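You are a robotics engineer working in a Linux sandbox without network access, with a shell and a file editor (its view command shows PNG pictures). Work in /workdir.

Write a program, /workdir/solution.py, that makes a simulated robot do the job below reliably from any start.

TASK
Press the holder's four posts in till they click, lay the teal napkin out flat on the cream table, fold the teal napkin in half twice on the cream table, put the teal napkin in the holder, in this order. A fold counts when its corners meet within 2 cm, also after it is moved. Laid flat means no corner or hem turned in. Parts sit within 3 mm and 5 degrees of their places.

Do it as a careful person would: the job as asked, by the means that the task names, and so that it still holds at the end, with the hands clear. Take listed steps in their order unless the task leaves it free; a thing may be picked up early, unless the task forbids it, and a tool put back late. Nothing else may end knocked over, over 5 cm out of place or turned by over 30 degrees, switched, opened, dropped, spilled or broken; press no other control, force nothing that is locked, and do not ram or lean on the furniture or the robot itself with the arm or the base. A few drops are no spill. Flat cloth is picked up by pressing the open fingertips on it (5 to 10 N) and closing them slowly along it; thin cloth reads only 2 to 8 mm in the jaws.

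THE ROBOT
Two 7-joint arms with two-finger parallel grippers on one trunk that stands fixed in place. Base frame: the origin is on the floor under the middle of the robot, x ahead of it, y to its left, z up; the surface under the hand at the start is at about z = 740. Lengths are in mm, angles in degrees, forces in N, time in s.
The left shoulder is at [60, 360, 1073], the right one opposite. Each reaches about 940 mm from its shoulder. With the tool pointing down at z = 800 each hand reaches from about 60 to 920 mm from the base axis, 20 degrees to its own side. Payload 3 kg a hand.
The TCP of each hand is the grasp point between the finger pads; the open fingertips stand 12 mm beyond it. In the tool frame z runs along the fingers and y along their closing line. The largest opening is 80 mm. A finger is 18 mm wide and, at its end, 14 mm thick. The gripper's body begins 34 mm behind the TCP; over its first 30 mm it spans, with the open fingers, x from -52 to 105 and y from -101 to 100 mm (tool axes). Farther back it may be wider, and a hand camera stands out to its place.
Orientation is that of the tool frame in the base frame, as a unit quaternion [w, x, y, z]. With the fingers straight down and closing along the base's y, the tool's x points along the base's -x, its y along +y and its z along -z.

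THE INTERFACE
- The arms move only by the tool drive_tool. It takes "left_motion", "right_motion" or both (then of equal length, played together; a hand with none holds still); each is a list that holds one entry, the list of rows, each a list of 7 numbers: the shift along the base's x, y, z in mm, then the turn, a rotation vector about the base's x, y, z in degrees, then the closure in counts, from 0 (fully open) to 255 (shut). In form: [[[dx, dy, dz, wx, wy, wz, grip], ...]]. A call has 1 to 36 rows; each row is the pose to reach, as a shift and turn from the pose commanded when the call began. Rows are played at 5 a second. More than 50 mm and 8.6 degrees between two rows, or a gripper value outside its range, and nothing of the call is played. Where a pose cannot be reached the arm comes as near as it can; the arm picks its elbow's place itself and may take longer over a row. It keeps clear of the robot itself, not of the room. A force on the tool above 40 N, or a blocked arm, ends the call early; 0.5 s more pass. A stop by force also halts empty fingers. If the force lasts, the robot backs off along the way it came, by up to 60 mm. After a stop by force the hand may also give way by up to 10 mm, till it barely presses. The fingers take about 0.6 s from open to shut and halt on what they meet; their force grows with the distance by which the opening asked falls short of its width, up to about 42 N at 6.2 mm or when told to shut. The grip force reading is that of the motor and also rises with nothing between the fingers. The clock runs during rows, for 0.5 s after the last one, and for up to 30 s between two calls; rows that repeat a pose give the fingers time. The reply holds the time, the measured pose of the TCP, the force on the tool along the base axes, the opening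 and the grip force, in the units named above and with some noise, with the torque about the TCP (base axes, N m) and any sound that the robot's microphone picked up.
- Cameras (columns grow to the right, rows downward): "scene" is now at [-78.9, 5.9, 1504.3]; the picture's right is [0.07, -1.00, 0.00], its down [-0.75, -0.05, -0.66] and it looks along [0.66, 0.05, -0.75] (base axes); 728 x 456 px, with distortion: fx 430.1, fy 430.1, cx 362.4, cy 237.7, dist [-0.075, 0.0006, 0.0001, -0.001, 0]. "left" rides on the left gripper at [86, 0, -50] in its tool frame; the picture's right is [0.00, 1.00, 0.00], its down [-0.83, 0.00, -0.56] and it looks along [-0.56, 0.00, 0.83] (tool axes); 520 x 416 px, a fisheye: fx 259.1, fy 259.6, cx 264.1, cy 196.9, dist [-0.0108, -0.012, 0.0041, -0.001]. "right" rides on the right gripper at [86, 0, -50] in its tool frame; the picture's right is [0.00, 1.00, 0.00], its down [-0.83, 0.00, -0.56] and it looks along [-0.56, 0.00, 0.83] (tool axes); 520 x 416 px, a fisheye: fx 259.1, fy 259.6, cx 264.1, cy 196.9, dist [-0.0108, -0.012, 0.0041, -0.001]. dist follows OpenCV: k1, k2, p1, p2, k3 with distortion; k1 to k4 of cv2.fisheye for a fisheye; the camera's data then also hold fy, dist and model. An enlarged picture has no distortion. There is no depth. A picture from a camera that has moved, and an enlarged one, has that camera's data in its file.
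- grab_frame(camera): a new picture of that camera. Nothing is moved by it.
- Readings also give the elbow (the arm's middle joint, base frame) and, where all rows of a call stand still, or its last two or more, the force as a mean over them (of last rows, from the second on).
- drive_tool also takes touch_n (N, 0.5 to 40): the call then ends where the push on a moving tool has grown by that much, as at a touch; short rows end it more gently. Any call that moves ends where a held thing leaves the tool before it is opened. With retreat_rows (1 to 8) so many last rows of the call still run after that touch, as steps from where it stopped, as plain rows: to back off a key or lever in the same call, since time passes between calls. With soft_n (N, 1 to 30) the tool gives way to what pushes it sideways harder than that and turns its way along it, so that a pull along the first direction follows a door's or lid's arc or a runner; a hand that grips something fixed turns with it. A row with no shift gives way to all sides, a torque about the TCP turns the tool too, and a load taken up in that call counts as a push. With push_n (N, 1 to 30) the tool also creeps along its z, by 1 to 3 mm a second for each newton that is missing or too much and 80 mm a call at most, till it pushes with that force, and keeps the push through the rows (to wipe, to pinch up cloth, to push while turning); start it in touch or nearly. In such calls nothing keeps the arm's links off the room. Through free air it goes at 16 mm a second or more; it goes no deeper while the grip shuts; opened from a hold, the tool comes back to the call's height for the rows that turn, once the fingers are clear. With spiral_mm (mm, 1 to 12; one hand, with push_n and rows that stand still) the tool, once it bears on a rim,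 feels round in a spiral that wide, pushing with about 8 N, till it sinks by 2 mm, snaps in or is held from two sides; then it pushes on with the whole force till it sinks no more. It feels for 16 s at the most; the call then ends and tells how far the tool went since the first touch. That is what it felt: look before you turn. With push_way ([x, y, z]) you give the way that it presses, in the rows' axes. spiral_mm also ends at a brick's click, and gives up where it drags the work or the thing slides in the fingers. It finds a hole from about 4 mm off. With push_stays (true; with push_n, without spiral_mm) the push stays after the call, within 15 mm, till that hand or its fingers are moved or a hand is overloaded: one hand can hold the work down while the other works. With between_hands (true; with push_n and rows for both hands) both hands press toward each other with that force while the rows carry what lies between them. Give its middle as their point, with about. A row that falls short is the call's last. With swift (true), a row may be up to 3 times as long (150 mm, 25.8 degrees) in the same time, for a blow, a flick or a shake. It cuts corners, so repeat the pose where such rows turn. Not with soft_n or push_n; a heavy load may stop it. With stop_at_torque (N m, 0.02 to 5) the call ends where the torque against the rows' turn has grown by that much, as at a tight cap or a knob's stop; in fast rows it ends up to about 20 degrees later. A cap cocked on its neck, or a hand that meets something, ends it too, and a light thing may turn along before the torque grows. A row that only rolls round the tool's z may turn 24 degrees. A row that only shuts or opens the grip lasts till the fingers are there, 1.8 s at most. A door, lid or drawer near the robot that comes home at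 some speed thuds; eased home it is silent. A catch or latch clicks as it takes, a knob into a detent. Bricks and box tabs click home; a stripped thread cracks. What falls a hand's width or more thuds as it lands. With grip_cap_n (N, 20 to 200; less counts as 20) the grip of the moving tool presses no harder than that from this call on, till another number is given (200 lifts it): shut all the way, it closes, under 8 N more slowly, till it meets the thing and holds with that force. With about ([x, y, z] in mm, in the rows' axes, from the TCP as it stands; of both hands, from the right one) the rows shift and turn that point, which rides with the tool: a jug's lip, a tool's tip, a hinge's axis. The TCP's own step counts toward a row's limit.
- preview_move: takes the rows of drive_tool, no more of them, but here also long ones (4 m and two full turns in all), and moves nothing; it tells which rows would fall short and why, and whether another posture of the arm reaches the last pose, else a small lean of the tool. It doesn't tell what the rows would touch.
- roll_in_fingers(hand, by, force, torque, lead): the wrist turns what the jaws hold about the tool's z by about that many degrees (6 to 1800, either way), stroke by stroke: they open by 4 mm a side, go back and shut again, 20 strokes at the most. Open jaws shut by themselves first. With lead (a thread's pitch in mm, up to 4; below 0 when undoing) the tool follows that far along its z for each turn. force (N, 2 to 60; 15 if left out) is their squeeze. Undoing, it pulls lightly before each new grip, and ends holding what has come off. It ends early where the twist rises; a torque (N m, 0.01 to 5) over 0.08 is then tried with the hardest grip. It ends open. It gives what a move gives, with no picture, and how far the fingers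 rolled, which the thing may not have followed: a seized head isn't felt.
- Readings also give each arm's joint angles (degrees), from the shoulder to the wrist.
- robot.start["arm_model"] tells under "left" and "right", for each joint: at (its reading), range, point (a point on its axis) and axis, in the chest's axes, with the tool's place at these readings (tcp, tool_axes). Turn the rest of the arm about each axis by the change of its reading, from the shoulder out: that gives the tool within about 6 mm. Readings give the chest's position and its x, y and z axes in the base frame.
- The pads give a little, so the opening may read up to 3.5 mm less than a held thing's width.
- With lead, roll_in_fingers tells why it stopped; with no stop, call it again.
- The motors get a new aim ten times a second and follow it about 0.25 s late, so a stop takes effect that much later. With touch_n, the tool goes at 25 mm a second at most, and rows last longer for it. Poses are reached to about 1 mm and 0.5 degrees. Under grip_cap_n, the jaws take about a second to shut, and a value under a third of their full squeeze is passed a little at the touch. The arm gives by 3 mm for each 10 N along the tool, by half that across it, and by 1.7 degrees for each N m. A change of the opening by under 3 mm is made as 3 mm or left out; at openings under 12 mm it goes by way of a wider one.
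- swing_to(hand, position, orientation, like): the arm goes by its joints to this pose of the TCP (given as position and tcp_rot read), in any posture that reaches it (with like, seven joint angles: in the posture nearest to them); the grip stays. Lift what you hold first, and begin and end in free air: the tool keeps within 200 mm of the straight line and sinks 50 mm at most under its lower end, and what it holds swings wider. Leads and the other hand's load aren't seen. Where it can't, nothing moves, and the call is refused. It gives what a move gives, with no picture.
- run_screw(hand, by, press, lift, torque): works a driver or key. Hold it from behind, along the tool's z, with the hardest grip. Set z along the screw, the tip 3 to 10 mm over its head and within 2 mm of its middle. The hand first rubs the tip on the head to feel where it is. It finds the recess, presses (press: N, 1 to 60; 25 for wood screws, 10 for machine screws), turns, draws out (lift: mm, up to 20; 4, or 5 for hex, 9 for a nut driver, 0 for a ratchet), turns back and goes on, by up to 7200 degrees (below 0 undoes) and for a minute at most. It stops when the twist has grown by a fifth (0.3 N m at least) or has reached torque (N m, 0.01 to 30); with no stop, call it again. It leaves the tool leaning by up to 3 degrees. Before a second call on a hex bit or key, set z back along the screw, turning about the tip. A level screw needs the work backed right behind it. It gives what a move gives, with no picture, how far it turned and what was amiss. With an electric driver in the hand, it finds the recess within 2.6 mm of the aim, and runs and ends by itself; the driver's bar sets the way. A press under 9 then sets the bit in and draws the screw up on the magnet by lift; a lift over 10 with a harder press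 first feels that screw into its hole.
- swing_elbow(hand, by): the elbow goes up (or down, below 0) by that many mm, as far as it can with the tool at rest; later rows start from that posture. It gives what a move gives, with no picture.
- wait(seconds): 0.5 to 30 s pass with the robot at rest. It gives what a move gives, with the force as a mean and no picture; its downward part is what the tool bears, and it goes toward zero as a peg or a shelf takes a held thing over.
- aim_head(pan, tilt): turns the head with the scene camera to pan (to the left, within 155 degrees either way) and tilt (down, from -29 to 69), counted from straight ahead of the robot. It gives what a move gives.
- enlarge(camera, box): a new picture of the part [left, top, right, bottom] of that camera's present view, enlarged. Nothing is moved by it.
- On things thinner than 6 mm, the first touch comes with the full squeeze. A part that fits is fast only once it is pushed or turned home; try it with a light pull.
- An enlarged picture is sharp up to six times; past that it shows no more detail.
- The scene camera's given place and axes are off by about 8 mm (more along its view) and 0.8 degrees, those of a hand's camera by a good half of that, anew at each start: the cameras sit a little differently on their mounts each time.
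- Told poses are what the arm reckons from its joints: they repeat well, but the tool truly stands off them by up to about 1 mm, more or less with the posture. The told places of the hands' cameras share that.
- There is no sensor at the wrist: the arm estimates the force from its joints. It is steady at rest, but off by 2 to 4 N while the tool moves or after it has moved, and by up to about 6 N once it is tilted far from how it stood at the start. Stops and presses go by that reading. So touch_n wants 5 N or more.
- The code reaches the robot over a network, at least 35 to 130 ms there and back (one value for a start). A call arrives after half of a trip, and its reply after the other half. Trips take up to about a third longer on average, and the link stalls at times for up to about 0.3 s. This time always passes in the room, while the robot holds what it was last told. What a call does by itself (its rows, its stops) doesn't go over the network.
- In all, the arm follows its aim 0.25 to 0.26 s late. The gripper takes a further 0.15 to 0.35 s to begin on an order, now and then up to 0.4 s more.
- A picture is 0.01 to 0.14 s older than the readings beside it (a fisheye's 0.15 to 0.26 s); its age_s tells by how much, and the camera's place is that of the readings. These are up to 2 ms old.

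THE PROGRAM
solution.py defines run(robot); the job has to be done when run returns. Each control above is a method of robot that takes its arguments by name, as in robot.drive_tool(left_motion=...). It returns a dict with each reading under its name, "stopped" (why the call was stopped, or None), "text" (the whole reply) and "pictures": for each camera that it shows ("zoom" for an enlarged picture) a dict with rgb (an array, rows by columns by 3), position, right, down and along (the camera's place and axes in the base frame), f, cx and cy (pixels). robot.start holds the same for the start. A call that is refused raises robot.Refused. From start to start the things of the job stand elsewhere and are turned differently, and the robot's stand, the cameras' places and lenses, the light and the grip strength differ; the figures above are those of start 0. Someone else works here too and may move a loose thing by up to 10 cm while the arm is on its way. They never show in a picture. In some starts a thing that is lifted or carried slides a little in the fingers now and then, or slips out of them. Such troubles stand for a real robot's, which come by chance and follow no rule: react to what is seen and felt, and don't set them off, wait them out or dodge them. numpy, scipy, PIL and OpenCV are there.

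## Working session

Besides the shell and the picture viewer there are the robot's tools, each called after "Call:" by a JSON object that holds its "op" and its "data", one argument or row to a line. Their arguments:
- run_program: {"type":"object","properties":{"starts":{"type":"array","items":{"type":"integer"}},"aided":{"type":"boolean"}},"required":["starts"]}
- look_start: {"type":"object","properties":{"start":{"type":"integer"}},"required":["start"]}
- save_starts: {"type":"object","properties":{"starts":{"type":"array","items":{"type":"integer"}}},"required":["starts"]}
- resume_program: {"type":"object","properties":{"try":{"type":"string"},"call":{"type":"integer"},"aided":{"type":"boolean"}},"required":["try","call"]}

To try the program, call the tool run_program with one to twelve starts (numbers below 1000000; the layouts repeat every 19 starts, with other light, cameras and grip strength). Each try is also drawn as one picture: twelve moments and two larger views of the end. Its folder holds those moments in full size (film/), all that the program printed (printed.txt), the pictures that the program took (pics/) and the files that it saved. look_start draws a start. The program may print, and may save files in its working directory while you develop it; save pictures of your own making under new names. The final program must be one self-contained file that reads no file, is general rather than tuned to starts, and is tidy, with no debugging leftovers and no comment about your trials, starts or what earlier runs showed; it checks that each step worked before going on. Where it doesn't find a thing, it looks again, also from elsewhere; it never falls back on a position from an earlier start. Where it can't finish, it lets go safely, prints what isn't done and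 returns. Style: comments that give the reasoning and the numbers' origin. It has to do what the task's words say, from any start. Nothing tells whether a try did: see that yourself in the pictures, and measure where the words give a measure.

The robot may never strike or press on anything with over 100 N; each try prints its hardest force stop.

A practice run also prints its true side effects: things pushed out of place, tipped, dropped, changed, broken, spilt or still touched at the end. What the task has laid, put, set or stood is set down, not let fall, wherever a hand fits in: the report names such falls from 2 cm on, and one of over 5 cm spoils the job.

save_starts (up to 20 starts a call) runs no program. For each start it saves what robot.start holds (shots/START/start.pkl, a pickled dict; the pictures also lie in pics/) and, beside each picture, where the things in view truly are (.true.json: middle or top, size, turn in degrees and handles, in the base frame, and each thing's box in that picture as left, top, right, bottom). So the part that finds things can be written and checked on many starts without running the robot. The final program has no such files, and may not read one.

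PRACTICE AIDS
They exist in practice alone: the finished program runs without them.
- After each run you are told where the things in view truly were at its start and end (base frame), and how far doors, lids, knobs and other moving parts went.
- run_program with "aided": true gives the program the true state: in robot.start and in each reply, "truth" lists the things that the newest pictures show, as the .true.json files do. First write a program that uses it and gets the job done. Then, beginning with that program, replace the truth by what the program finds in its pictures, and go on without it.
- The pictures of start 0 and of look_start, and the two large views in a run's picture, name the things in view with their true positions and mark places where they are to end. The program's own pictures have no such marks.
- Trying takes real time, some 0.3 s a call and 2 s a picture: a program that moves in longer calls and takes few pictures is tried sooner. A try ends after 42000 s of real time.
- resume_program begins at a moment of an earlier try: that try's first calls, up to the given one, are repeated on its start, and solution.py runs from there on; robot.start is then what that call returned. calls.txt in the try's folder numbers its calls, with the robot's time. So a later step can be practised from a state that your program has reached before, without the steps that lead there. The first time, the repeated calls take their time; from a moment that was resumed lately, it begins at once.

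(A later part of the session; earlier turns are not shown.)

```bash
cd /workdir; for s in 146 149 157 151; do echo "== $s"; awk '/^ *FLAT/{n=NR} {a[NR]=$0} END{for(i=n-1;i<=NR;i++)print a[i]}' runs/163_start$s/log.txt | grep -v "holder\|post \|grip \|slid\|block" | cut -c1-330; done; sed -n 1,89p src/zdev.py
```

```text
== 146
SEE mend #18 [636.  63.  89.] 370 363 fill 0.94 cell [0.84, 0.87, 0.88, 0.89] area 127 C 4 | open 0.96 top 751 hems 361 364 371 360 diag 522 508 z [741 741 741 748] t 831
FLAT
  shift left [-4.5  0. ] 0.95
  end left [-2.2  0. ] [(3, 2, 1)]
  tip left [(3, 2, 1)]
  shift right [-1.5  0. ] 0.97
  end right [-1.3 -2.9] [(2, 1, 3)]
  tip right [(2, 1, 2)]
  pinch <[459.  218.6 752.9] yaw -1 lean [-6.   0.1]> <[453.2 -86.2 752. ] yaw -1 lean [ 0. -0.]> off [ 1.3  0.1 -0. ] [1.6 0.3 0.3] F [ 5.6  6.6  7.5 16.4] w [2.1, 2.4] t 847.1
  @held 261 [2.1, 2.4] [[358, 60, -30], [360, -302, -30], [-5, -263, -30], [-2, 13, -22]]
      stop: stopped in row 8 (left hand): the force on the tool changed by as much as was asked; the commanded pose now li {'left': <[ 635.5  351.4 1123.7] yaw -55 lean [-0.   0.2]>, 'right': <[ 398.9  185.6 1123.5] yaw -46 lean [-8.5 13. ]>}
  taut 262 287 [-3.5  2.7] [-2.8  0.8]
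  @hang 287 [2.1, 2.4] [[39, 48, -345], [13, -308, -357], [-13, -289, -27], [-1, 15, -16]]
  fling 1.1 [516.6 268.9] [4, 3]
  lying left None
  lying right (array([-13.5,   5.5]), [(1, 0, 1)])
  lying left (array([-8.7, -4.1]), [(0, 0, 1)])
  lying right (array([-1.2,  0.2]), [(1, 1, 1)])
  lying left (array([-0.5, -2.5]), [(0, 1, 1)])
  lying right (array([-0.5,  2.5]), [(1, 2, 0)])
  @down 254 [2.1, 2.4] [[-13, 55, -14], [-14, -308, -14], [-7, -267, -14], [-1, 16, -13]]
SEE fold_and_load #33 [649.  96.  35.] 376 177 fill 0.952 cell [0.0, 0.0, 0.0, 0.0] area 63 C 4 | open 0.51 top 754 hems 375 6 372 14 diag 376 371 z [741 741 741 749] t 888
  #fold_first max 376 [[0, 0, 0], [-375, -3, 0], [-376, -9, 0], [-4, -11, 8]]
  match left 12 true 14
  match right 6 true 6
SEE fold_and_load #36 [649.  96.  35.] 376 177 fill 0.951 cell [0.0, 0.0, 0.0, 0.0] area 63 C 4 | open 0.51 top 754 hems 375 6 372 14 diag 376 371 z [741 741 741 749] t 946
  shift left [-3.   1.5] 0.95
  shift right [-4.5  1.5] 0.92
  middle [[187, -1], [-188, -4], [-188, -10], [183, -11]]
  pinch <[594.5 168.8 754.2] yaw -55 lean [ 10.4 -14.7]> <[687.1  39.5 753.3] yaw 125 lean [-5.2  7.3]> off [1.3 0.2 0.1] [ 1.8  0.1 -0.1] F [ 8.2  6.5 11.5  5.2] w [4.2, 1.8] t 970.8
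  @held 159 [4.2, 1.8] [[171, 8, -31], [-167, 6, -31], [-169, 1, -31], [167, -3, -22]]
  left behind 0.0
  @down 160 [4.2, 1.8] [[-170, 13, -21], [-171, 8, -21], [-163, 9, -20], [-166, 4, -22]]
  @loose 160 [18.0, 17.7] [[-165, 12, -21], [-166, 7, -21], [-158, 9, -20], [-160, 3, -22]]
SEE load #46 [561.  63.  -2.] 192 179 fill 0.903 cell [0.0, 0.0, 0.0, 0.0] area 31 C 3 | open 0.25 top 765 hems 5 8 7 10 diag 8 7 z [742 742 743 741] t 985
  #fold_second max 10 [[-5, 9, 1], [-6, 4, 1], [2, 6, 2], [0, 0, 0]]
  match scene 8 true 10
  @hang 159 [3.3, 1.8] [[-10, 18, -177], [-24, 8, -177], [-24, 7, -168], [-6, 0, -177]]
  @down 158 [3.3, 1.8] [[-160, 26, -24], [-162, 19, -23], [-155, 20, -22], [-164, 6, -24]]
SEE fold_and_load #52 [ 579. -243.  -63.] 192 185 fill 0.893 cell [0.0, 0.0, 0.0, 0.0] area 32 C 4 | open 0.26 top 780 hems 6 6 16 20 diag 8 13 z [759 760 761 759] t 1014
  #loaded max 20 [[0, 0, 0], [-1, -6, 1], [5, -5, 2], [-2, -20, 0]]
  match left 4 true 20
  #end max 20 [[0, 0, 0], [-3, -6, 1], [3, -6, 2], [-9, -18, 0]]
 end [ 689.7 -192.5  -14.6] [ 692.4 -194.3  -16.1] 1065.0
== 149
SEE mend #34 [606.  96. -89.] 368 365 fill 0.956 cell [0.88, 0.9, 0.92, 0.92] area 128 C 4 | open 0.98 top 748 hems 369 365 375 368 diag 528 516 z [741 741 741 741] t 690
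FLAT
  shift left [1.5 4.5] 0.97
  end left [3.4 4.9] [(3, 0, -1)]
  tip left [(3, 0, -1)]
  shift right [0.  1.5] 0.97
  end right [-1.   1.2] [(2, -1, 2)]
  tip right [(2, -1, 2)]
  pinch <[428.5 249.5 752.9] yaw 1 lean [-6.  -0.1]> <[428.6 -57.2 752. ] yaw 1 lean [0. 0.]> off [ 1.5  0.2 -0. ] [1.6 0.3 0.1] F [ 9.1 10.4  6.8 12.9] w [2.2, 1.6] t 706.1
  @held 263 [2.2, 1.6] [[362, 64, -31], [361, -306, -31], [-4, -264, -30], [-4, 5, -29]]
      stop: stopped in row 9 (left hand): the force on the tool changed by as much as was asked; the commanded pose now li {'left': <[ 596.2  351.5 1121.6] yaw -54 lean [-0.6 -0.1]>, 'right': <[ 359.4  184.1 1122.6] yaw -43 lean [-9.3 13.2]>}
  taut 263 289 [-2.2  2.3] [-1.5  1.7]
  @hang 289 [2.2, 1.6] [[35, 53, -346], [3, -308, -355], [-13, -290, -26], [1, 4, -28]]
  fling 1.0 [477.4 268.9] [5, 4]
  lying left None
  lying right (array([ 3.2, -1.4]), [(1, -3, 2)])
  lying left (array([-30.2,  -3.6]), [(0, -2, -1)])
  lying right (array([-0.6,  0.5]), [(1, -3, 2)])
  lying left (array([1. , 0.3]), [(0, -6, 0)])
  lying right (array([-0.4,  1.2]), [(1, -3, 3)])
  @down 256 [2.2, 1.6] [[-20, 57, -14], [-16, -312, -14], [-4, -270, -14], [-3, 16, -14]]
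SEE fold_and_load #49 [607.  92.  40.] 375 178 fill 0.96 cell [0.0, 0.0, 0.0, 0.0] area 64 C 4 | open 0.51 top 753 hems 377 10 372 16 diag 372 377 z [741 741 742 742] t 746
  #fold_first max 377 [[0, 0, 0], [-377, 3, 0], [-372, -5, 1], [0, -16, 1]]
  match left 18 true 16
  match right 6 true 10
SEE fold_and_load #52 [607.  92.  40.] 375 178 fill 0.961 cell [0.0, 0.0, 0.0, 0.0] area 64 C 4 | open 0.51 top 753 hems 377 10 372 16 diag 372 377 z [741 741 742 742] t 807
  shift left [1.5 1.5] 0.96
  shift right [0. 3.] 0.88
  middle [[190, -2], [-187, 1], [-182, -7], [190, -17]]
  pinch <[551.1 160.  753.5] yaw -50 lean [ 7.1 -8.4]> <[651.5  36.7 753.3] yaw 130 lean [-5.8  6.9]> off [ 1.4 -0.  -0.1] [ 1.7 -0.2 -0.1] F [6.2 5.1 7.4 4.6] w [3.0, 1.9] t 833.5
  @held 158 [3.0, 1.9] [[169, 11, -28], [-168, 5, -28], [-165, -2, -27], [169, -4, -27]]
  left behind 0.0
  @down 159 [3.0, 1.9] [[-170, 15, -23], [-175, 12, -22], [-170, 2, -21], [-165, -4, -23]]
  @loose 159 [18.1, 17.8] [[-164, 15, -21], [-169, 12, -20], [-164, 3, -19], [-158, -3, -21]]
SEE load #62 [557.  89.  -0.] 192 172 fill 0.915 cell [0.0, 0.0, 0.0, 0.0] area 30 C 3 | open 0.25 top 765 hems 6 10 9 19 diag 12 19 z [741 742 743 741] t 848
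  #fold_second max 19 [[0, 0, 0], [-5, -3, 1], [0, -12, 2], [6, -18, 0]]
  match scene 10 true 19
  @hang 159 [3.0, 1.9] [[-13, 18, -179], [-24, 9, -178], [-23, 1, -167], [-12, -9, -180]]
  @down 158 [3.0, 1.9] [[-160, 25, -24], [-163, 19, -22], [-155, 16, -22], [-163, 4, -24]]
SEE fold_and_load #68 [ 581. -247.   28.] 184 183 fill 0.937 cell [0.0, 0.0, 0.0, 0.0] area 32 C 4 | open 0.26 top 779 hems 6 8 12 20 diag 11 14 z [759 761 761 759] t 883
  #loaded max 20 [[0, 0, 0], [-2, -6, 2], [5, -10, 2], [-2, -20, 0]]
  match left 9 true 20
  #end max 20 [[0, 0, 0], [-2, -5, 2], [5, -10, 2], [-2, -20, 0]]
 end [ 549.7 -115.8   -0.6] [ 546.4 -121.4   -3.3] 916.1
== 157
SEE mend #20 [641.  76. -90.] 364 361 fill 0.965 cell [0.87, 0.87, 0.87, 0.89] area 127 C 4 | open 0.96 top 749 hems 370 362 364 367 diag 525 509 z [741 747 741 742] t 572
FLAT
  shift left [-1.5  3. ] 0.97
  end left [2.3 0.2] [(3, 0, 5)]
  tip left [(3, 0, 1)]
  shift right [-1.5  1.5] 0.97
  end right [-3.3  3.5] [(2, 4, 0)]
  tip right [(2, 4, 0)]
  pinch <[466.8 223.9 752.9] yaw 0 lean [-6. -0.]> <[461.2 -72.3 752. ] yaw 0 lean [0. 0.]> off [1.1 0.2 0.1] [ 1.  -0.3 -0. ] F [ 9.9  6.8  7.4 17.1] w [2.3, 2.1] t 588.8
  @held 253 [2.3, 2.1] [[360, 74, -31], [363, -297, -26], [-1, -254, -30], [-5, 10, -24]]
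      stop: stopped in row 9 (right hand): the force on the tool changed by as much as was asked; the commanded pose now l {'left': <[ 635.1  351.4 1122.6] yaw -53 lean [ 0.1 -0.3]>, 'right': <[ 399.   185.2 1123.9] yaw -47 lean [-9.5 12.9]>}
  taut 252 287 [0.2 0.2] [-0.2 -0.8]
  @hang 287 [2.3, 2.1] [[23, 44, -351], [23, -317, -349], [-10, -289, -25], [0, 8, -27]]
  fling 1.0 [516.6 268.9] [4, 4]
  lying left None
  lying right (array([-11. ,  -5.6]), [(1, 3, 2)])
  lying left (array([-21.2,  -3.6]), [(0, -2, 0)])
  lying right (array([-0.2, -0.2]), [(1, 3, 2)])
  lying left (array([4.1, 0.1]), [(0, -7, 1)])
  lying right (array([0.4, 0.8]), [(1, 3, 3)])
  @down 254 [2.3, 2.1] [[-21, 57, -12], [-11, -310, -13], [-2, -268, -13], [-3, 16, -13]]
SEE fold_and_load #35 [640.  93.  37.] 376 179 fill 0.952 cell [0.0, 0.0, 0.0, 0.0] area 64 C 4 | open 0.51 top 756 hems 375 12 374 13 diag 375 374 z [741 741 746 743] t 629
  #fold_first max 375 [[0, 0, 0], [-375, -7, 0], [-375, -19, 5], [-1, -13, 2]]
  match left 13 true 13
  match right 10 true 12
SEE fold_and_load #38 [640.  93.  37.] 375 179 fill 0.954 cell [0.0, 0.0, 0.0, 0.0] area 64 C 4 | open 0.51 top 756 hems 375 12 374 13 diag 375 374 z [741 741 746 743] t 669
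  shift left [-1.5  3. ] 0.95
  shift right [-3.   4.5] 0.85
  middle [[188, 2], [-187, -4], [-187, -15], [187, -11]]
  pinch <[584.  163.2 754.2] yaw -53 lean [ 11.  -14.3]> <[679.3  36.  753.3] yaw 127 lean [-5.5  7.1]> off [ 1.3  0.1 -0.1] [0.8 0.  0. ] F [ 7.3  7.  12.7  3.1] w [3.4, 2.1] t 696.9
  @held 159 [3.4, 2.1] [[168, 13, -30], [-166, 5, -30], [-168, -4, -26], [167, 0, -28]]
  left behind 0.0
  @down 160 [3.4, 2.1] [[-171, 12, -22], [-173, 5, -22], [-168, 0, -18], [-162, -2, -22]]
  @loose 160 [18.4, 18.1] [[-165, 14, -21], [-167, 7, -21], [-163, 2, -17], [-156, 0, -21]]
SEE load #48 [559.  62.  -0.] 189 171 fill 0.928 cell [0.0, 0.0, 0.0, 0.0] area 30 C 3 | open 0.24 top 765 hems 7 8 8 17 diag 13 13 z [741 741 745 741] t 712
  #fold_second max 17 [[0, 0, 0], [-2, -7, 0], [2, -12, 4], [9, -14, 0]]
  match scene 12 true 17
  @hang 159 [3.2, 2.1] [[2, 12, -183], [-16, 2, -183], [-17, 0, -173], [-1, -5, -181]]
  @down 160 [3.4, 1.9] [[-167, 18, -22], [-168, 10, -22], [-160, 12, -18], [-166, -4, -22]]
SEE fold_and_load #54 [ 581. -259.   26.] 190 186 fill 0.914 cell [0.0, 0.0, 0.0, 0.0] area 32 C 4 | open 0.26 top 782 hems 9 10 19 22 diag 10 14 z [759 759 763 759] t 740
  #loaded max 22 [[0, 0, 0], [-1, -8, 0], [7, -5, 4], [1, -22, 0]]
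  match left 4 true 22
  #end max 21 [[0, 0, 0], [-1, -8, 0], [7, -4, 3], [4, -21, 0]]
 end [ 603.8 -270.4    9.8] [ 601.5 -276.6    6.7] 796.0
== 151
SEE mend #52 [644. 119.   8.] 367 363 fill 0.968 cell [0.88, 0.91, 0.93, 0.94] area 129 C 4 | open 0.98 top 750 hems 370 372 367 365 diag 525 517 z [741 741 741 741] t 1160
FLAT
  shift left [1.5 4.5] 0.97
  end left [1.5 8. ] [(1, 4, 1)]
  tip left [(1, 3, 1)]
  shift right [-1.5  3. ] 0.98
  end right [-0.4  5. ] [(2, -2, 2)]
  tip right [(2, -2, 1)]
  pinch <[447.1 250.4 752.9] yaw 8 lean [-5.9 -0.9]> <[488.4 -51.6 752. ] yaw 8 lean [0. 0.]> off [ 1.5  0.1 -0.1] [ 1.5 -0.2 -0.1] F [ 6.4  7.4  7.4 14.3] w [2.1, 2.3] t 1180.9
  @held 261 [2.1, 2.3] [[367, 54, -30], [1, -1, -28], [-7, -262, -29], [361, -313, -30]]
      stop: stopped in row 8 (left hand): the force on the tool changed by as much as was asked; the commanded pose now li {'left': <[ 634.6  352.5 1123.3] yaw -54 lean [-0.3 -0.1]>, 'right': <[ 398.6  185.2 1122.7] yaw -46 lean [-9.1 13.1]>}
  taut 261 288 [-1.4  2.8] [-0.6  2. ]
  @hang 288 [2.1, 2.3] [[8, 51, -349], [8, 4, -25], [-16, -290, -26], [18, -313, -354]]
  fling 1.2 [516.6 268.9] [4, 2]
  lying left (array([-15.6,  -0.2]), [(0, -3, 2)])
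  lying right (array([-6.4,  4.9]), [(3, -1, 2)])
  lying left (array([-0.8, -2.8]), [(0, -2, 1)])
  lying right (array([-0.3,  3.1]), [(3, -1, 2)])
  lying left (array([ 1.1, -1.9]), [(0, -3, 2)])
  lying right (array([-1. ,  3.3]), [(3, 0, 1)])
  @down 254 [2.1, 2.3] [[-18, 54, -13], [13, 3, -13], [-8, -269, -12], [-12, -314, -13]]
SEE fold_and_load #67 [647.  90.  36.] 371 177 fill 0.965 cell [0.0, 0.0, 0.0, 0.0] area 63 C 4 | open 0.52 top 752 hems 34 360 4 377 diag 381 356 z [741 741 741 741] t 1222
  #fold_first max 381 [[0, 0, 0], [-22, -26, 0], [-381, 0, 0], [-377, 2, 0]]
  match left 8 true 34
  match right 3 true 4
SEE fold_and_load #70 [647.  90.  36.] 371 177 fill 0.964 cell [0.0, 0.0, 0.0, 0.0] area 63 C 4 | open 0.52 top 752 hems 34 360 4 377 diag 381 356 z [741 741 741 741] t 1286
  shift left [1.5 3. ] 0.95
  shift right [0.  1.5] 0.91
  middle [[193, -2], [170, -27], [-189, -2], [-185, 0]]
  pinch <[599.  163.1 754.2] yaw -54 lean [ 10.6 -14.5]> <[691.3  33.7 753.3] yaw 126 lean [-5.3  7.3]> off [ 1.2  0.  -0.2] [ 1.7 -0.2 -0.1] F [ 6.7  6.4 10.4  5.4] w [3.1, 1.8] t 1312.5
  @held 159 [3.1, 1.8] [[172, 13, -30], [149, -12, -30], [-165, 6, -30], [-163, 9, -30]]
  left behind 0.0
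  @down 159 [3.1, 1.8] [[-176, 7, -22], [-147, -16, -22], [-165, 6, -20], [-174, 6, -21]]
  @loose 160 [18.2, 17.9] [[-171, 7, -21], [-142, -16, -20], [-160, 6, -19], [-169, 6, -20]]
SEE load #80 [558.  97.   0.] 189 176 fill 0.896 cell [0.0, 0.0, 0.0, 0.0] area 30 C 2 | open 0.25 top 766 hems 37 28 9 2 diag 11 35 z [741 742 743 742] t 1328
  #fold_second max 37 [[0, 0, 0], [29, -23, 1], [11, -1, 2], [2, -1, 1]]
  match scene 11 true 37
  @hang 159 [2.9, 1.8] [[-24, 18, -182], [-17, -9, -162], [-23, 12, -165], [-23, 7, -180]]
  @down 158 [2.9, 1.8] [[-171, 17, -22], [-146, -9, -21], [-165, 13, -21], [-171, 7, -21]]
SEE fold_and_load #86 [ 581. -250.   32.] 190 187 fill 0.897 cell [0.0, 0.0, 0.0, 0.0] area 32 C 4 | open 0.26 top 778 hems 36 29 8 10 diag 7 30 z [759 760 760 760] t 1358
  #loaded max 36 [[0, 0, 0], [26, -25, 1], [6, -4, 1], [0, -10, 1]]
  match left 6 true 36
  #end max 36 [[0, 0, 0], [23, -28, 1], [5, -5, 1], [-1, -10, 1]]
 end [ 722.1 -226.3   -3.2] [ 729.3 -226.8   -0.2] 1388.6
SAVED=[]
def nap(rig):
    t=rig.now.get('truth') or []; t=t['things'] if isinstance(t,dict) else t
    return next((x for x in t if x['name']=='teal napkin'),None)
def corners(rig):
    n=nap(rig); return None if n is None else np.array(n['own_corners'])
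def keep(room,tag,v,camera='scene'):
    SAVED.append(dict(tag=tag,camera=camera,picture=dict(v.picture,rgb=cv2.imencode('.jpg',v.rgb,[cv2.IMWRITE_JPEG_QUALITY,95,cv2.IMWRITE_JPEG_SAMPLING_FACTOR,cv2.IMWRITE_JPEG_SAMPLING_FACTOR_444])[1]),t=room.rig.now['time_s'],mount=room.rig.mount[camera],cream=room.cream[camera],truth=nap(room.rig),table=room.table,holder=room.holder,block=room.block))
def dump_state(room):
    pickle.dump(dict(mount=room.rig.mount,cream=room.cream,table=room.table,holder=room.holder,block=room.block,home=room.home,lane=room.lane,seated=room.seated),open('state.pkl','wb'))
def restore(room):
    import base64
    s=pickle.loads(base64.b64decode(STATE)); room.rig.mount.update(s.pop('mount')); room.__dict__.update(s); dump_state(room)
def told(rig):
    n=nap(rig)
    if n is None: return ''
    C=np.array(n['own_corners']); d=lambda i,j: round(dist(C[i],C[j]))
    return f"| open {n['lies_open']} top {n['top_z']:.0f} hems {d(0,1)} {d(1,2)} {d(2,3)} {d(3,0)} diag {d(0,2)} {d(1,3)} z {C[:,2].astype(int)}"
def centring(rig,poses,ahead,offset):
    C=corners(rig)
    if C is None: return ''
    C=C[:,:2]; s=C@ahead; lo,hi=C[s<s.mean()],C[s>=s.mean()]; a=left_of(ahead); out=[]
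    for h,p in poses.items():
        f=lambda S: np.interp(p.p[:2]@a,*zip(*sorted((c@a,c@ahead) for c in S))) if np.ptp(S@a)>100 else (S@ahead).mean()
        out.append(round(float(p.p[:2]@ahead-(f(lo)+f(hi))/2),1))
    return out,'border ok' if (C[0]-C.mean(0))@offset>0 else 'BORDER WRONG'
HOLDERS=np.array([[604, -82], [653, -169], [452, -187], [489, -148], [570, -197], [602, -277], [557, -118], [490, -12], [662, -166], [627, -216], [660, -147], [669, -214], [530, -87], [694, -195], [519, -75], [468, -175], [546, -122], [789, -148], [729, -228]])
def K(room): return int(np.argmin(np.linalg.norm(HOLDERS-room.home[:2],axis=1)))
def corner_truth(rig,view,place):
    C=corners(rig)
    if C is None: return ''
    k=int(np.argmin(np.linalg.norm(C[:,:2]-place,axis=1))); out=unit(C[k,:2]-C[:,:2].mean(0))
    return f"c{k} out {(C[k,:2]-place)@out:.0f} z {C[k,2]-740:.0f}"
def near_truth(rig,place,ahead,across):
    C=corners(rig)
    if C is None: return ''
    return [(k,round((c[:2]-place)@ahead),round((c[:2]-place)@across)) for k,c in enumerate(C) if dist(c[:2],place)<45 and c[2]<770]
def probe(H,tag):
    rig=H.rig
    if 'truth' not in rig.now: return
    for h in H.pinches: keep(H.room,tag,rig.look(h),h)
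    C=corners(rig)
    if C is None: return
    hold=Hold(H.poses()); h=next(iter(H.pinches)); a=hold.angle if hold.gap else wrap(rig.pose(h).yaw,180); F=np.array([at(heading(a),0),at(heading(a+90),0),UP])
    log('  @'+tag,round(hold.gap),[rig.width(h) for h in H.pinches],[(F@(c-rig.pose(h).p)).round().astype(int).tolist() for c in C])
def gaps(rig,tag,ahead):
    rig.look('scene'); C=corners(rig)
    if C is None: return
    F=np.array([at(ahead,0),at(left_of(ahead),0),UP]); base=C[np.argmin(C[:,2])]
    log('  #'+tag,'max',round(max(dist(a,b) for a in C for b in C)),[(F@(c-base)).round().astype(int).tolist() for c in C])
def top_view(n,outline,tag):
    room=n.room; h='right'; yaw=bearing(h,outline.box[:2])
    room.travel(h,Pose(at(outline.box[:2]-10*heading(yaw),1000),yaw,-12*heading(yaw)) if dist(outline.box[:2],SHOULDER[h][:2])<650 else Pose(at(outline.box[:2]-20*heading(yaw),1000),yaw),rest=1)
    keep(room,'top_'+tag,room.look(h),h); room.park()
def corner_views(n):
    room=n.room; rig=n.rig; C=corners(rig)
    for h,p in n.hands.poses().items(): pass
    hold=Hold(n.hands.poses()); rig.go({h:p.at_height(TRAVEL_Z).moved(at(40*heading(hold.angle),0)) for h,p in n.hands.poses().items()},rest=2)
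    for h in HANDS: keep(room,'f1corner',room.look(h),h)
TESTS=''; AGAIN=False
def way_of(hold,marks,origin,angle,z0):
    return [hold.poses(placed((s,y),(*origin,angle)),z0+z,angle,lean) for s,y,z,lean in marks]
def lay_test(n,tag,marks,origin,angle,z0,speed=90,high=245):
    H=n.hands; hold=Hold(H.poses())
    if not all(map(H.holds,HANDS)): return
    way=way_of(hold,marks,origin,angle,z0); up=hold.poses(hold.middle-130*heading(hold.angle),HOLDER_Z+TIP+245,hold.angle)
    if not H.passable(way): log('  impassable',tag); return
    H.carry([up]+way[:1],130,rest=4)
    H.carry(way[1:],speed); probe(H,'down_'+tag)
def lay_tests(n,names):
    for k in names.split(): lay_test(n,k,globals()[k],n.room.holder[:2],wrap(n.room.holder[2],90),HOLDER_Z+TIP)
def stack_views(n,outline):
    room=n.room; rig=n.rig; a=wrap(room.holder[2],90); c=placed((-92,95),(*room.holder[:2],a))
    for tag,h,yaw,back,z in (('stack_top','right',a,10,900),('stack_left','left',a-90-30,-10,850)):
        room.travel(h,Pose(at(c+back*heading(yaw),z),yaw),rest=2); v=room.look(h); keep(room,tag,v,h)
        px=v.project(np.array([at(c+[dx,dy],760) for dx in(-55,55) for dy in(-55,55)])); box=np.r_[np.maximum(px.min(0),0),np.minimum(px.max(0),v.size-1)]
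        try: keep(room,tag+'_zoom',View(rig.note(rig.robot.enlarge(camera=h,box=[int(x) for x in box]))['pictures']['zoom'],rig.mount[h]),h)
        except rig.robot.Refused: log('zoom refused',box)
        room.park()
    top_view(n,outline,'loaded')

def held_ids(H):
    C=corners(H.rig)
    return None if C is None else [int(np.argmin(np.linalg.norm(C-H.rig.pose(h).p,axis=1))) for h in HANDS[::-1]]
def true_spread(n,place):
    C=corners(n.rig)
    if C is None: return None
    near=[k for k in range(4) if dist(C[k,:2],place)<90]
    return round(spatial.distance.pdist(C[near]).max()) if len(near)>1 else None
```

```bash
cd /workdir; cat > /tmp/lat.py <<'E'
import re,glob,sys,ast,numpy as np
rows=[]
for f in sorted(glob.glob('runs/1[4-6]*_start*/log.txt')):
    L=open(f).read().split('\n'); cur={}
    for l in L:
        l=l.strip()
        if l.startswith('middle [['): cur={'mid':np.array(ast.literal_eval(l[7:]))}
        m=re.match(r'#(fold_second|loaded|end) max (\d+) (.*)',l)
        if m and 'mid' in cur:
            cur[m[1]]=np.array(ast.literal_eval(m[3]))
            if m[1]=='loaded' and 'fold_second' in cur: rows.append((f.split('/')[1],cur))
out=[]
for name,c in rows:
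    M=c['mid']; fr=[k for k in range(4) if M[k,0]>0]; re_=[k for k in range(4) if M[k,0]<0]
    if len(fr)!=2: continue
    fr.sort(key=lambda k:-M[k,1]); re_.sort(key=lambda k:-M[k,1])
    o=fr+re_   # front lower, front upper, rear lower, rear upper
    S,Ld=c['fold_second'][o],c['loaded'][o]
    mx=lambda A:round(max(np.linalg.norm(a-b) for a in A for b in A))
    if mx(Ld)>45: continue
    r=lambda A:' '.join('%3d,%3d'%tuple((a-A[0])[:2]) for a in A[1:])
    print('%-13s F1 front %3d,%3d rear %3d,%3d | F2 %s =%2d | L %s =%2d'%(name,*(M[o[1]]-M[o[0]]),*(M[o[3]]-M[o[2]]),r(S),mx(S),r(Ld),mx(Ld)))
    out.append(np.r_[M[o[1]]-M[o[0]],M[o[3]]-M[o[2]],(S-S[0])[1:,:2].ravel(),(Ld-Ld[0])[1:,:2].ravel()])
np.save('/tmp/lat.npy',out); out=np.array(out); print(len(out)); print(np.median(out,0)); print(out.std(0).round(1))
E
python3 /tmp/lat.py | tail -62
```

```text
152_start60   F1 front  17,-12 rear -16,-10 | F2 -10,  3  -8, -9 -13, -7 =15 | L -14, 10  -9,  3 -12,  3 =17
153_start84   F1 front   6,-11 rear   8, -7 | F2  -6,  8 -31,  5 -23, -3 =31 | L  -2, -4 -31,  0 -22, -6 =31
153_start85   F1 front  -2,-11 rear   2, -5 | F2   0,-16  -9,-10  -4,-13 =16 | L  21,-11  -4,-14  -2,-16 =25
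153_start86   F1 front  -4,-13 rear   1,-11 | F2  15,  3  -1,  6   9, -2 =17 | L  22,  4  -6,  0   3, -7 =28
153_start87   F1 front   0,-10 rear   1,-12 | F2   4, -9  -2, -2   4, -9 =10 | L  13,-15  -3, -8  -3,-17 =20
153_start88   F1 front -35,-37 rear   8, -7 | F2  27,-15 -17,  4 -14, -1 =48 | L -11,-11 -42,-15 -32,-14 =45
153_start90   F1 front   0,-15 rear   3,-15 | F2   1, 18 -17, 23  -8, 16 =29 | L  13,  3  -6, -2   2, -6 =20
153_start92   F1 front   0,-19 rear  17,-20 | F2  16,  1  -6, -1  16,-22 =31 | L  30,  7  -3, -5  19,-26 =35
153_start93   F1 front   4,-11 rear   6, -8 | F2   8,  2  -3,  4   3,  2 =11 | L  10,  1 -10,  0  -8, -7 =20
157_start100  F1 front   2,-13 rear   4,-10 | F2   6,  0  -3, -9  -1,-19 =23 | L   6,  4 -17, -4 -10,-11 =28
157_start101  F1 front   3,-20 rear   5, -8 | F2  12, -2  -1, -1   5, -7 =13 | L  19, -1   6, 15   1,-10 =26
157_start103  F1 front  -1,-12 rear   6, -7 | F2  13, -6  -7, -5   2, -7 =20 | L  25,-31  -1, -2  23, 11 =42
157_start105  F1 front   2, -9 rear   4, -4 | F2  10,  1  -3, -2   6,  1 =13 | L  14, -4   1, -9   6, -8 =15
157_start107  F1 front  -3, -7 rear   3,-12 | F2  11,  1  -4,  5   6,  0 =16 | L  11,-10  -1,  6   6, -7 =20
157_start96   F1 front   3,-22 rear   3,-10 | F2   5,  4  -8, 19  -3,  9 =21 | L  18, 14   0, 13   7,  8 =23
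157_start97   F1 front  -1, -6 rear   1, -8 | F2   8, -7  -5, -7   2, -9 =15 | L  14,-16  16,-26  17,-10 =32
157_start98   F1 front   2, -7 rear   3,-13 | F2  24,  6   1,  8   7,  0 =25 | L   0,  7 -21, 12 -13, 11 =24
157_start99   F1 front   3, -6 rear   6,-14 | F2  10,  4   0,  5   3,-11 =17 | L  11, -3  -1,  6   7, -4 =15
158_start109  F1 front   2, -8 rear   3, -7 | F2   5,-12  -3, -6   5, -8 =13 | L  -3,-20  -3,-11   2,-13 =20
158_start113  F1 front  -8, -5 rear  -2, -6 | F2   4,-14  -1, -7  10, -8 =15 | L   0,-18  -2, -5   7, -8 =18
158_start117  F1 front   2,-12 rear   4,-10 | F2   2,-13  -1, -3  19,  2 =23 | L  -2,-20   0, -8  25,  7 =38
161_start124  F1 front  -1,-11 rear   4,-13 | F2   3,-14  -9, -8  -1,-11 =14 | L   1,-10  -2, -7   4, -4 =10
161_start126  F1 front   2,-11 rear   6, -8 | F2   8, -9  -5, -7   1,-10 =14 | L   3,-10  -2, -6   4, -4 =10
161_start128  F1 front  -2, -5 rear   4, -8 | F2   8, -3  -2, -1   6, -9 =12 | L   4, -2   0, -1   7, -6 =10
161_start129  F1 front  -3, -7 rear  -3,-10 | F2   7,-10  -6, -3  -8, -4 =16 | L   6, -3  -2,  1  -1,  2 = 9
161_start132  F1 front   0, -9 rear   4, -7 | F2   7, -8  -1, -3   9, -6 =11 | L   8, -8  -3, -7   4, -8 =11
161_start133  F1 front  -1,-12 rear   3,-11 | F2  14,  3  -1,  4   9, -8 =18 | L   9,  2   0,  1  11, -9 =16
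161_start134  F1 front   7,-10 rear   8, -5 | F2   2, -6  -8,  2  -3,  1 =13 | L   4, -3  -3,  0   1, -1 = 8
162_start127  F1 front   1,-14 rear  -1,-11 | F2   7, -5  -2,  2   6,-10 =15 | L   0, -8   0,  4   2,-12 =17
162_start137  F1 front   3,-10 rear   2,-10 | F2   7, -1  -4,  4   4, -7 =14 | L   6, -4  -1,  6   0, -8 =14
162_start137  F1 front   4,-16 rear   3,-13 | F2  -2,-12 -17, -8 -11,-14 =19 | L   1,-17  -1, -4   4, -5 =17
162_start138  F1 front  -2, -8 rear   2,-13 | F2  15, -6  -1, -5   7, -8 =16 | L  13, -7  -2, -9  15, -3 =18
162_start139  F1 front   1, -8 rear   4, -5 | F2   4, -8  -2, -5   5, -7 =10 | L   0, -9  -2, -9   4, -9 =12
162_start141  F1 front   1,-12 rear   4, -5 | F2   4,-13  -4, -4   3, -7 =14 | L   0,-12   0, -3   5, -3 =12
162_start142  F1 front   1, -7 rear   2, -9 | F2   5, -5  -3,  1   0, -8 =11 | L   5, -2   1, -1   3, -9 =11
162_start143  F1 front   0,-11 rear   3, -9 | F2  11,-10  -2,  1   4, -3 =17 | L   6, -8   1, -2   6, -1 =10
162_start144  F1 front   0, -3 rear   8, -6 | F2   3,  3 -10,  8   0, -2 =15 | L   0,  2 -10,  5   6, -2 =18
162_start145  F1 front  -3, -3 rear  13,-12 | F2  17, 28  -2,  8   8, 15 =33 | L  29, 16   3,  8  15,  9 =33
163_start146  F1 front  -4,-10 rear   0, -6 | F2   5, -9  -1, -5   7, -3 =10 | L  -2,-20  -1, -6   5, -5 =20
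163_start147  F1 front  -4, -7 rear   4, -6 | F2  15, -4  -4,-14   5, -4 =21 | L   4, -8  -3,-18   8, -8 =18
163_start149  F1 front   0,-15 rear   5, -8 | F2   6,-18  -5, -3   0,-12 =19 | L  -2,-20  -2, -6   5,-10 =20
163_start150  F1 front  -5, -8 rear  -2,-13 | F2   7,-10   0, -3   6, -8 =12 | L  -3,-16  -1, -3   4, -2 =16
163_start151  F1 front -23,-25 rear  -4, -2 | F2  29,-23   2, -1  11, -1 =37 | L  26,-25   0,-10   6, -4 =36
163_start152  F1 front   4,-12 rear   5, -7 | F2   3, -2  -7,  6   1,  6 =13 | L  -1, -3  -4,  0   0, -1 = 4
163_start154  F1 front   2,-11 rear   5,-11 | F2   9,  0  -1,  5   7, -5 =13 | L   3, -6  -2,  0   5,-12 =14
163_start155  F1 front   2,-12 rear   5, -6 | F2   9, -3  -8, -1   6, -9 =17 | L  10,  3  -4,  1   8,-11 =17
163_start156  F1 front  -3,-12 rear   2, -8 | F2  10,-10  -3, -1   2, -6 =16 | L   3, -9  -1, -4   4, -3 = 9
163_start157  F1 front  -1,-13 rear   0,-11 | F2   9,-14  -2, -7   2,-12 =17 | L   1,-22  -1, -8   7, -5 =22
48
[  0.  -11.    3.5  -8.5   7.   -5.5  -3.   -1.    4.   -7.    4.5  -7.5
  -2.   -2.5   4.   -6. ]
[ 7.1  5.8  4.6  3.3  7.1  9.   5.7  6.9  7.4  7.1  9.7 10.   8.6  7.7
  9.8  7.1]
```

```bash
cd /workdir; cat src/e_shape.py; cat /tmp/off.py | head -40; ls runs/163_start151 | head
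```

```text
# ---- Making out the napkin ----

NAPKIN = 372.0      # its side; pale lines part it into four by four cells
CELL = 84.0         # the teal of a cell
LINE = 9.0          # the pale line on two sides of each cell; so two hems have a pale border and two have none


class Tip:
    """A point of the outline: its place, the way out from it, its opening angle, and how far round it lies."""

    def __init__(self, place, out, opening, along):
        self.place, self.out, self.opening, self.along = place, out, opening, along
        self.true = False   # whether it is one of the napkin's own corners
    def __repr__(self): return f"{'C' if self.true else 't'}{self.place.astype(int)}"  # DEV


def teal_in(view, cream, grid):
    """Which points of a grid the view shows as teal: over about half of the napkin's own tint."""
    tint = view.sample(grid, tints(view, cream))[..., 0] * seen(view, grid)
    return tint < (min(-0.15, 0.45 * np.median(tint[tint < -0.15])) if np.any(tint < -0.15) else -0.15)


class Outline:
    """The napkin as one view shows it, taken to lie at one height."""

    def __init__(self, view, cream, table, level=TABLE_Z + 2):
        chart = self.chart = Chart(table, np.array([360.0, 510.0]), 1.5)
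        self.view, self.cream, self.level = view, cream, level
        self.teal = teal_in(view, cream, chart.grid(level)) & chart.mask(placed(rectangle(*TABLE_SIZE), table))
        # Closing by 14 mm bridges the pale lines.
        size = 2 * round(7 / chart.step) + 1
        whole = cv2.morphologyEx(self.teal.astype(np.uint8), cv2.MORPH_CLOSE,
                                 cv2.getStructuringElement(cv2.MORPH_ELLIPSE, (size, size)))
        contours = cv2.findContours(whole, cv2.RETR_EXTERNAL, cv2.CHAIN_APPROX_NONE)[0]
        contour = max(contours, key=cv2.contourArea, default=np.zeros((1, 1, 2), np.int32))
        self.area = cv2.contourArea(contour) * chart.step ** 2
        self.found = self.area > CELL ** 2
        if self.found:
            points = ndimage.gaussian_filter1d(chart.places(contour[:, 0]), 1.0, axis=0, mode="wrap")
            way = np.r_[0, np.cumsum(np.linalg.norm(np.roll(points, -1, 0) - points, axis=1))]
            marks = np.arange(0, way[-1], 2.0)
            self.points = np.transpose([np.interp(marks, way[:-1], column, period=way[-1]) for column in points.T])
            self.mask, self.girth = chart.mask(self.points), way[-1]
            self.middle = chart.places(np.argwhere(self.mask).mean(0)[::-1])
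            self.tips = self.find_tips()
            self.mark_corners()
            middle, sides, angle = cv2.minAreaRect(self.points.astype(np.float32))
            self.box = np.array([*middle, wrap(angle + 90 * (sides[0] < sides[1]), 180)])    # along its length
            self.length, self.width = max(sides), min(sides)
            self.fill = self.area / np.prod(sides)

    def find_tips(self):
        """The outline's points, judged over 40 mm to each side."""
        back, ahead = np.roll(self.points, 20, 0) - self.points, np.roll(self.points, -20, 0) - self.points
        back, ahead = (v / np.linalg.norm(v, axis=1, keepdims=True) for v in (back, ahead))
        turn = np.degrees(np.arctan2(ahead[:, 0] * back[:, 1] - ahead[:, 1] * back[:, 0], np.sum(ahead * back, 1)))
        opening = (turn * np.sign(cv2.contourArea(self.points.astype(np.float32), True))) % 360
        sharp = (opening == ndimage.minimum_filter1d(opening, 25, mode="wrap")) & (opening < 150)
        return [Tip(self.points[i], unit(-back[i] - ahead[i]), opening[i], 2.0 * i) for i in np.flatnonzero(sharp)]

    def mark_corners(self):
        """A true corner is the tip of a whole cell; a fold cuts its cells short."""
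        labels = self.patches = ndimage.label(ndimage.binary_erosion(self.teal & self.mask))[0]
        # Each patch as a share of a cell; the erosion takes 0.07 off it.
        shares = np.r_[0, np.bincount(labels.ravel())[1:]] * (self.chart.step / CELL) ** 2
        self.shares = ndimage.maximum_filter((shares * (shares < 1.15))[labels], 9)
        for label in np.flatnonzero((shares > 0.55) & (shares < 1.25)):
            cell = self.chart.places(np.argwhere(labels == label)[:, ::-1]).astype(np.float32)
            box = cv2.minAreaRect(cell)
            fill = len(cell) * self.chart.step ** 2 / np.prod(box[1])
            if fill < 0.72 or min(box[1]) < 0.7 * CELL or max(box[1]) > 1.2 * CELL:
                continue
            for tip in self.tips:
                for vertex in cv2.boxPoints(box):
                    out = unit(vertex - box[0])
                    if dist(vertex, tip.place) < 17 and tip.opening < 120 and out @ tip.out > 0.9:
                        tip.true, tip.out = True, out

    def wholeness(self, a, b):
        """The least share of a cell along the side from a to b: about 0.9 where that is a hem lying flat."""
        inward = unit(left_of(b - a))
        places = np.linspace(a, b, 9)[1::2] + 45 * np.sign(inward @ (self.middle - a)) * inward
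        return ndimage.map_coordinates(self.shares, self.chart.cells(places).T[::-1], order=0).min()

    def quarter_shares(self):
        """Of a napkin that lies nearly open, the least share of a cell at each of its `corners`.

        The sheen on a ridge may part a cell, so the patches are joined by where their middles lie.
        """
        labels = self.patches[self.patches > 0]
        own = own_places(self.chart.places(np.argwhere(self.patches)[:, ::-1]), (*self.box[:2], wrap(self.box[2], 90)))
        middles = np.transpose([ndimage.mean(column, labels, labels) for column in own.T])
        cells = np.clip(2 + 2 * middles / abs(own).max(0), 0, 3).astype(int) @ [4, 1]
        areas = [cv2.contourArea(cv2.convexHull(np.float32(own[cells == k]))) if k in cells else 0 for k in range(16)]
        return np.reshape(areas, (2, 2, 2, 2)).min((1, 3))[[0, 1, 1, 0], [0, 0, 1, 1]] / CELL ** 2

    def corners(self):
        """The tips that lie outermost along its box's diagonals, each with that diagonal: near right, far right and so on."""
        ways = [heading(wrap(self.box[2], 90) + turn) for turn in (-135, -45, 45, 135)]
        return [(max(self.tips, key=lambda tip: tip.place @ out), out) for out in ways]

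    def depth(self, place):
        """How far inside the outline a place lies."""
        return cv2.pointPolygonTest(self.points.astype(np.float32), (float(place[0]), float(place[1])), True)

    def side(self, angle):
        """The way out from the box's side that faces nearest to that angle, and how far out that side lies."""
        turn = 90 * round((angle - self.box[2]) / 90)
        return heading(self.box[2] + turn), (self.width if turn % 180 else self.length) / 2

    def corner(self, angle):
        """Its outermost point toward the box's corner that faces nearest to that angle, and the way out from it."""
        out = heading(angle + wrap(self.box[2] + 45 - angle, 90))
        return self.points[np.argmax(self.points @ out)], out

    def shift_to(self, view, cream, place):
        """How far a closer view puts the cloth round that place from here, and how well the two then agree."""
        patch, wide = Chart(place, 90.0, 1.5), Chart(place, 111.0, 1.5)
        grid = patch.grid(self.level)
        close = (teal_in(view, cream, grid) - 0.5) * seen(view, grid)
        cells = self.chart.cells(wide.grid(0)).astype(np.float32)
        own = cv2.remap(self.teal.astype(np.float32), cells[..., 0], cells[..., 1], cv2.INTER_LINEAR) - 0.5
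        _, best, _, cell = cv2.minMaxLoc(cv2.matchTemplate(own, close.astype(np.float32), cv2.TM_CCORR))
        return patch.origin - wide.places(cell), best / max(np.sum(close ** 2), 1.0)


def cloth_in(view, cream, grid):
    """Which points of a grid, in steps of 0.5 mm, show the napkin with its pale border."""
    teal = teal_in(view, cream, grid)
    tint, gap = view.sample(grid, tints(view, cream))[..., 0], ndimage.distance_transform_edt(~teal) * 0.5
    # The border is bluer than the table beside it by 0.06 and more; in a shadow both are redder, but less so than the floor.
    table = (gap > 12) & (gap < 26) & ndimage.binary_erosion(abs(tint - 0.05) < 0.13, iterations=4) & seen(view, grid)
    beside = cv2.GaussianBlur(tint * table, (0, 0), 24) / np.maximum(cv2.GaussianBlur(np.float32(table), (0, 0), 24), 1e-3)
    return ndimage.binary_opening(teal | (tint < beside - 0.04) & (gap < 12) & seen(view, grid), iterations=3)


def level_grid(origin, ahead, across, rows, columns, level=TABLE_Z):
    """Points on a lying cloth, in steps of 0.5 mm over those two ranges."""
    grid = origin + np.arange(*rows, 0.5)[:, None, None] * ahead + np.arange(*columns, 0.5)[:, None] * across
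    return np.dstack([grid, np.full(grid.shape[:2], level + 2)])


def find_tip(view, cream, place, out):
    """The cloth's outermost point near a place, and its width 14 mm behind that; or None."""
    grid = level_grid(place, out, left_of(out), (-70, 70), (-70, 70))
    cloth = cloth_in(view, cream, grid)
    end = max(np.flatnonzero(cloth.sum(1) > 2), default=0)
    if not 28 <= end < len(cloth) - 1 or not cloth[end - 6].any():
        return None
    return grid[end - 6][cloth[end - 6]].mean(0)[:2] + 3 * out, cloth[end - 28].sum() * 0.5


def edge_points(cloth, visible, lines):
    """(line, first point with cloth) for those lines of a grid on which bare table is seen before it."""
    lines = lines[lines < len(cloth)]
    first = cloth[lines].argmax(1)
    return np.c_[lines, first][(first > 20) & visible[lines, first - 20]]


def find_edge(view, cream, guess, inward):
    """How far inward of a guess the cloth's edge lies; or None."""
    grid = level_grid(guess, left_of(inward), inward, (-35, 35), (-45, 45))
    points = edge_points(cloth_in(view, cream, grid), seen(view, grid), np.arange(0, len(grid), 4))
    return np.median(points[:, 1]) / 2 - 45 if len(points) > 12 else None


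def find_corner(view, cream, guess, ahead, across, reach, length=110.0):
    """Where a hem meets a side within `reach` of a guess, and the way that hem runs; or None.

    The cloth lies `ahead` of the hem and `across` from the side. So much of the hem's length is used.
    """
    grid = level_grid(guess, ahead, across, (-reach - 25, reach + 70), (-reach - 25, reach + length))
    cloth, visible = cloth_in(view, cream, grid), seen(view, grid)
    hem = edge_points(cloth.T, visible.T, int(2 * (2 * reach + 25)) + np.arange(0, 120, 4))
    if len(hem) < 8:
        return None
    side = edge_points(cloth, visible, int(np.median(hem[:, 1])) + np.arange(24, 100, 4))
    if len(side) < 8:
        return None
    column = np.median(side[:, 1])
    hem = edge_points(cloth.T, visible.T, int(column) + np.arange(20, int(2 * length), 4))
    if len(hem) < 20:
        return None
    slope = stats.theilslopes(hem[:, 1], hem[:, 0])[0]
    row = np.median(hem[:, 1] - slope * (hem[:, 0] - column))
    column += slope * (np.median(side[:, 0]) - row)
    return grid[0, 0, :2] + (row * ahead + column * across) / 2, unit(across + slope * ahead)


def shortfall(view, cream, corner, ahead, across):
    """How far a ridge has drawn a corner's tip back from where its hems would meet, as a shift."""
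    cloth = cloth_in(view, cream, level_grid(corner, ahead, across, (-40, 80), (-40, 80)))[80:, 80:]
    # The first 9 mm are left out, since two pale borders cross in the table's colour.
    row = min(int(np.median(cloth[:, 18:40].argmax(0))), 18)
    column = min(np.median(cloth[row + 18:row + 36].argmax(1)), 18)
    return (row * ahead + column * across) / 2


def sharpness(image, scale):
    """The image's greatest curvature at each cell: high at thin lines and sharp steps, low in shadows and sheen."""
    a, b, c = (ndimage.gaussian_filter(image, scale, order=order) for order in ((2, 0), (1, 1), (0, 2)))
    return abs(a + c) / 2 + np.hypot((a - c) / 2, b)


def without_specks(mask, size):
    labels = ndimage.label(mask, np.ones((3, 3)))[0]
    return mask & (np.bincount(labels.ravel())[labels] > size)


def corner_spread(view, cream, place, out, level):
    """How far apart an enlarged view shows the corners of the layers that end near a place; good to about 3 mm."""
    grid = level_grid(place, *(heading(angle_of(out) + turn) for turn in (135, -135)), (-35, 75), (-35, 75), level)
    light = view.sample(grid, cv2.GaussianBlur(np.log(view.rgb.astype(np.float32).mean(2) + 4), (0, 0), 0.5))
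    tint, teal = view.sample(grid, tints(view, cream, 0.5))[..., 0], teal_in(view, cream, grid)
    gap = ndimage.distance_transform_edt(~teal) * 0.5
    beyond = (gap > 20) & ndimage.binary_erosion(seen(view, grid), iterations=8, border_value=1)
    if teal.mean() < 0.1 or beyond.mean() < 0.02:
        return np.inf
    # The ground is smooth right up to the stack, whose pale borders may have just the ground's colour.
    rough = teal.copy()
    for lines, least in ((sharpness(light, 1.3), 0.01), (sharpness(tint, 2.2), 0.002)):
        rough |= lines > max(least, 3.5 * np.median(lines[beyond]))
    wood = ndimage.binary_opening((tint > 0.3) & (level == TABLE_Z), iterations=5)      # the holder may stand close by
    rough = without_specks(rough & (gap < 16) & ~ndimage.binary_dilation(wood, iterations=12), 30)
    smooth = ndimage.distance_transform_edt(~rough) > 7
    stack = ndimage.distance_transform_edt(~ndimage.binary_propagation(beyond & smooth, mask=smooth)) > 11
    stack = ndimage.binary_propagation(teal & stack, mask=ndimage.binary_opening(stack, iterations=2))
    # A layer's edge is sharper than any line of the pattern. The top layer's corner is the outermost
    # place from which a wedge of 60 degrees and 40 mm crosses no edge; the others stick out as the stack's points.
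    edges = sharpness(light, 1.1) > np.maximum(0.042, 0.022 + 0.4 * ndimage.gaussian_gradient_magnitude(light, 2.5))
    edges = without_specks(edges, 6) | ~ndimage.binary_erosion(stack, iterations=2, border_value=1)
    steps = np.indices((80, 80))
    wedge = (steps.min(0) >= 0.27 * steps.max(0)) & (np.hypot(*steps) < 80)
    top = np.argwhere(cv2.filter2D(np.float32(edges), -1, np.float32(wedge), anchor=(0, 0), borderType=cv2.BORDER_CONSTANT) < 18)
    cells = np.argwhere(stack)
    points = [top[top.sum(1).argmin()] - 2] + [cells[np.argmin(cells @ heading(angle))] for angle in (27, 45, 63)]
    return spatial.distance.pdist(points).max() * 0.5
import sys,pickle,numpy as np
sys.path.insert(0,'/workdir/src')
from dev import load_mod
m=load_mod()
def room_for(run):
    s=pickle.load(open(f'/workdir/runs/{run}/state.pkl','rb'))
    r=m.Room.__new__(m.Room); r.__dict__.update(s); r.in_block=[]
    class R:
        def pose(self,h): return m.PARK[h]
        def can_follow(self,w): return True
    r.rig=R(); return r
calls.txt
film
film.png
log.txt
pics
printed.txt
seen.pkl
solution.py
state.pkl
```

```bash
cd /workdir; cat > /tmp/mv.py <<'E'
import sys,pickle,cv2,numpy as np
sys.path.insert(0,'/tmp')
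from off import m
tiles=[]
for run in sys.argv[1:]:
    S=pickle.load(open(f'runs/{run}/seen.pkl','rb')); row=[]
    for s in [s for s in S if s['tag']=='match'][-4:]:
        p=dict(s['picture'],rgb=cv2.imdecode(s['picture']['rgb'],1)); v=m.View(p,s['mount'])
        out=s['out']; a,b=(m.heading(m.angle_of(out)+t) for t in (135,-135))
        g=m.level_grid(s['place'],a,b,(-35,75),(-35,75),s['level'])
        im=cv2.resize(np.clip(v.sample(g,v.rgb.astype(np.float32)),0,255).astype(np.uint8),None,fx=1.6,fy=1.6,interpolation=cv2.INTER_CUBIC)
        for k,c in enumerate(s['truth']['own_corners']):
            d=np.array(c[:2])-g[0,0,:2]; q=(int(d@b*3.2),int(d@a*3.2)); cv2.circle(im,q,2,(255,0,0),-1); cv2.putText(im,str(k),(q[0]+3,q[1]-3),0,.35,(255,0,0))
        cv2.putText(im,f"{run[4:]} {s['camera']}",(2,12),0,.45,(0,0,0)); row.append(im)
    tiles.append(np.hstack(row))
cv2.imwrite('v/a.png',np.vstack(tiles)[...,::-1])
E
python3 /tmp/mv.py 163_start151 163_start146 163_start157
```

```text
(no output)
```

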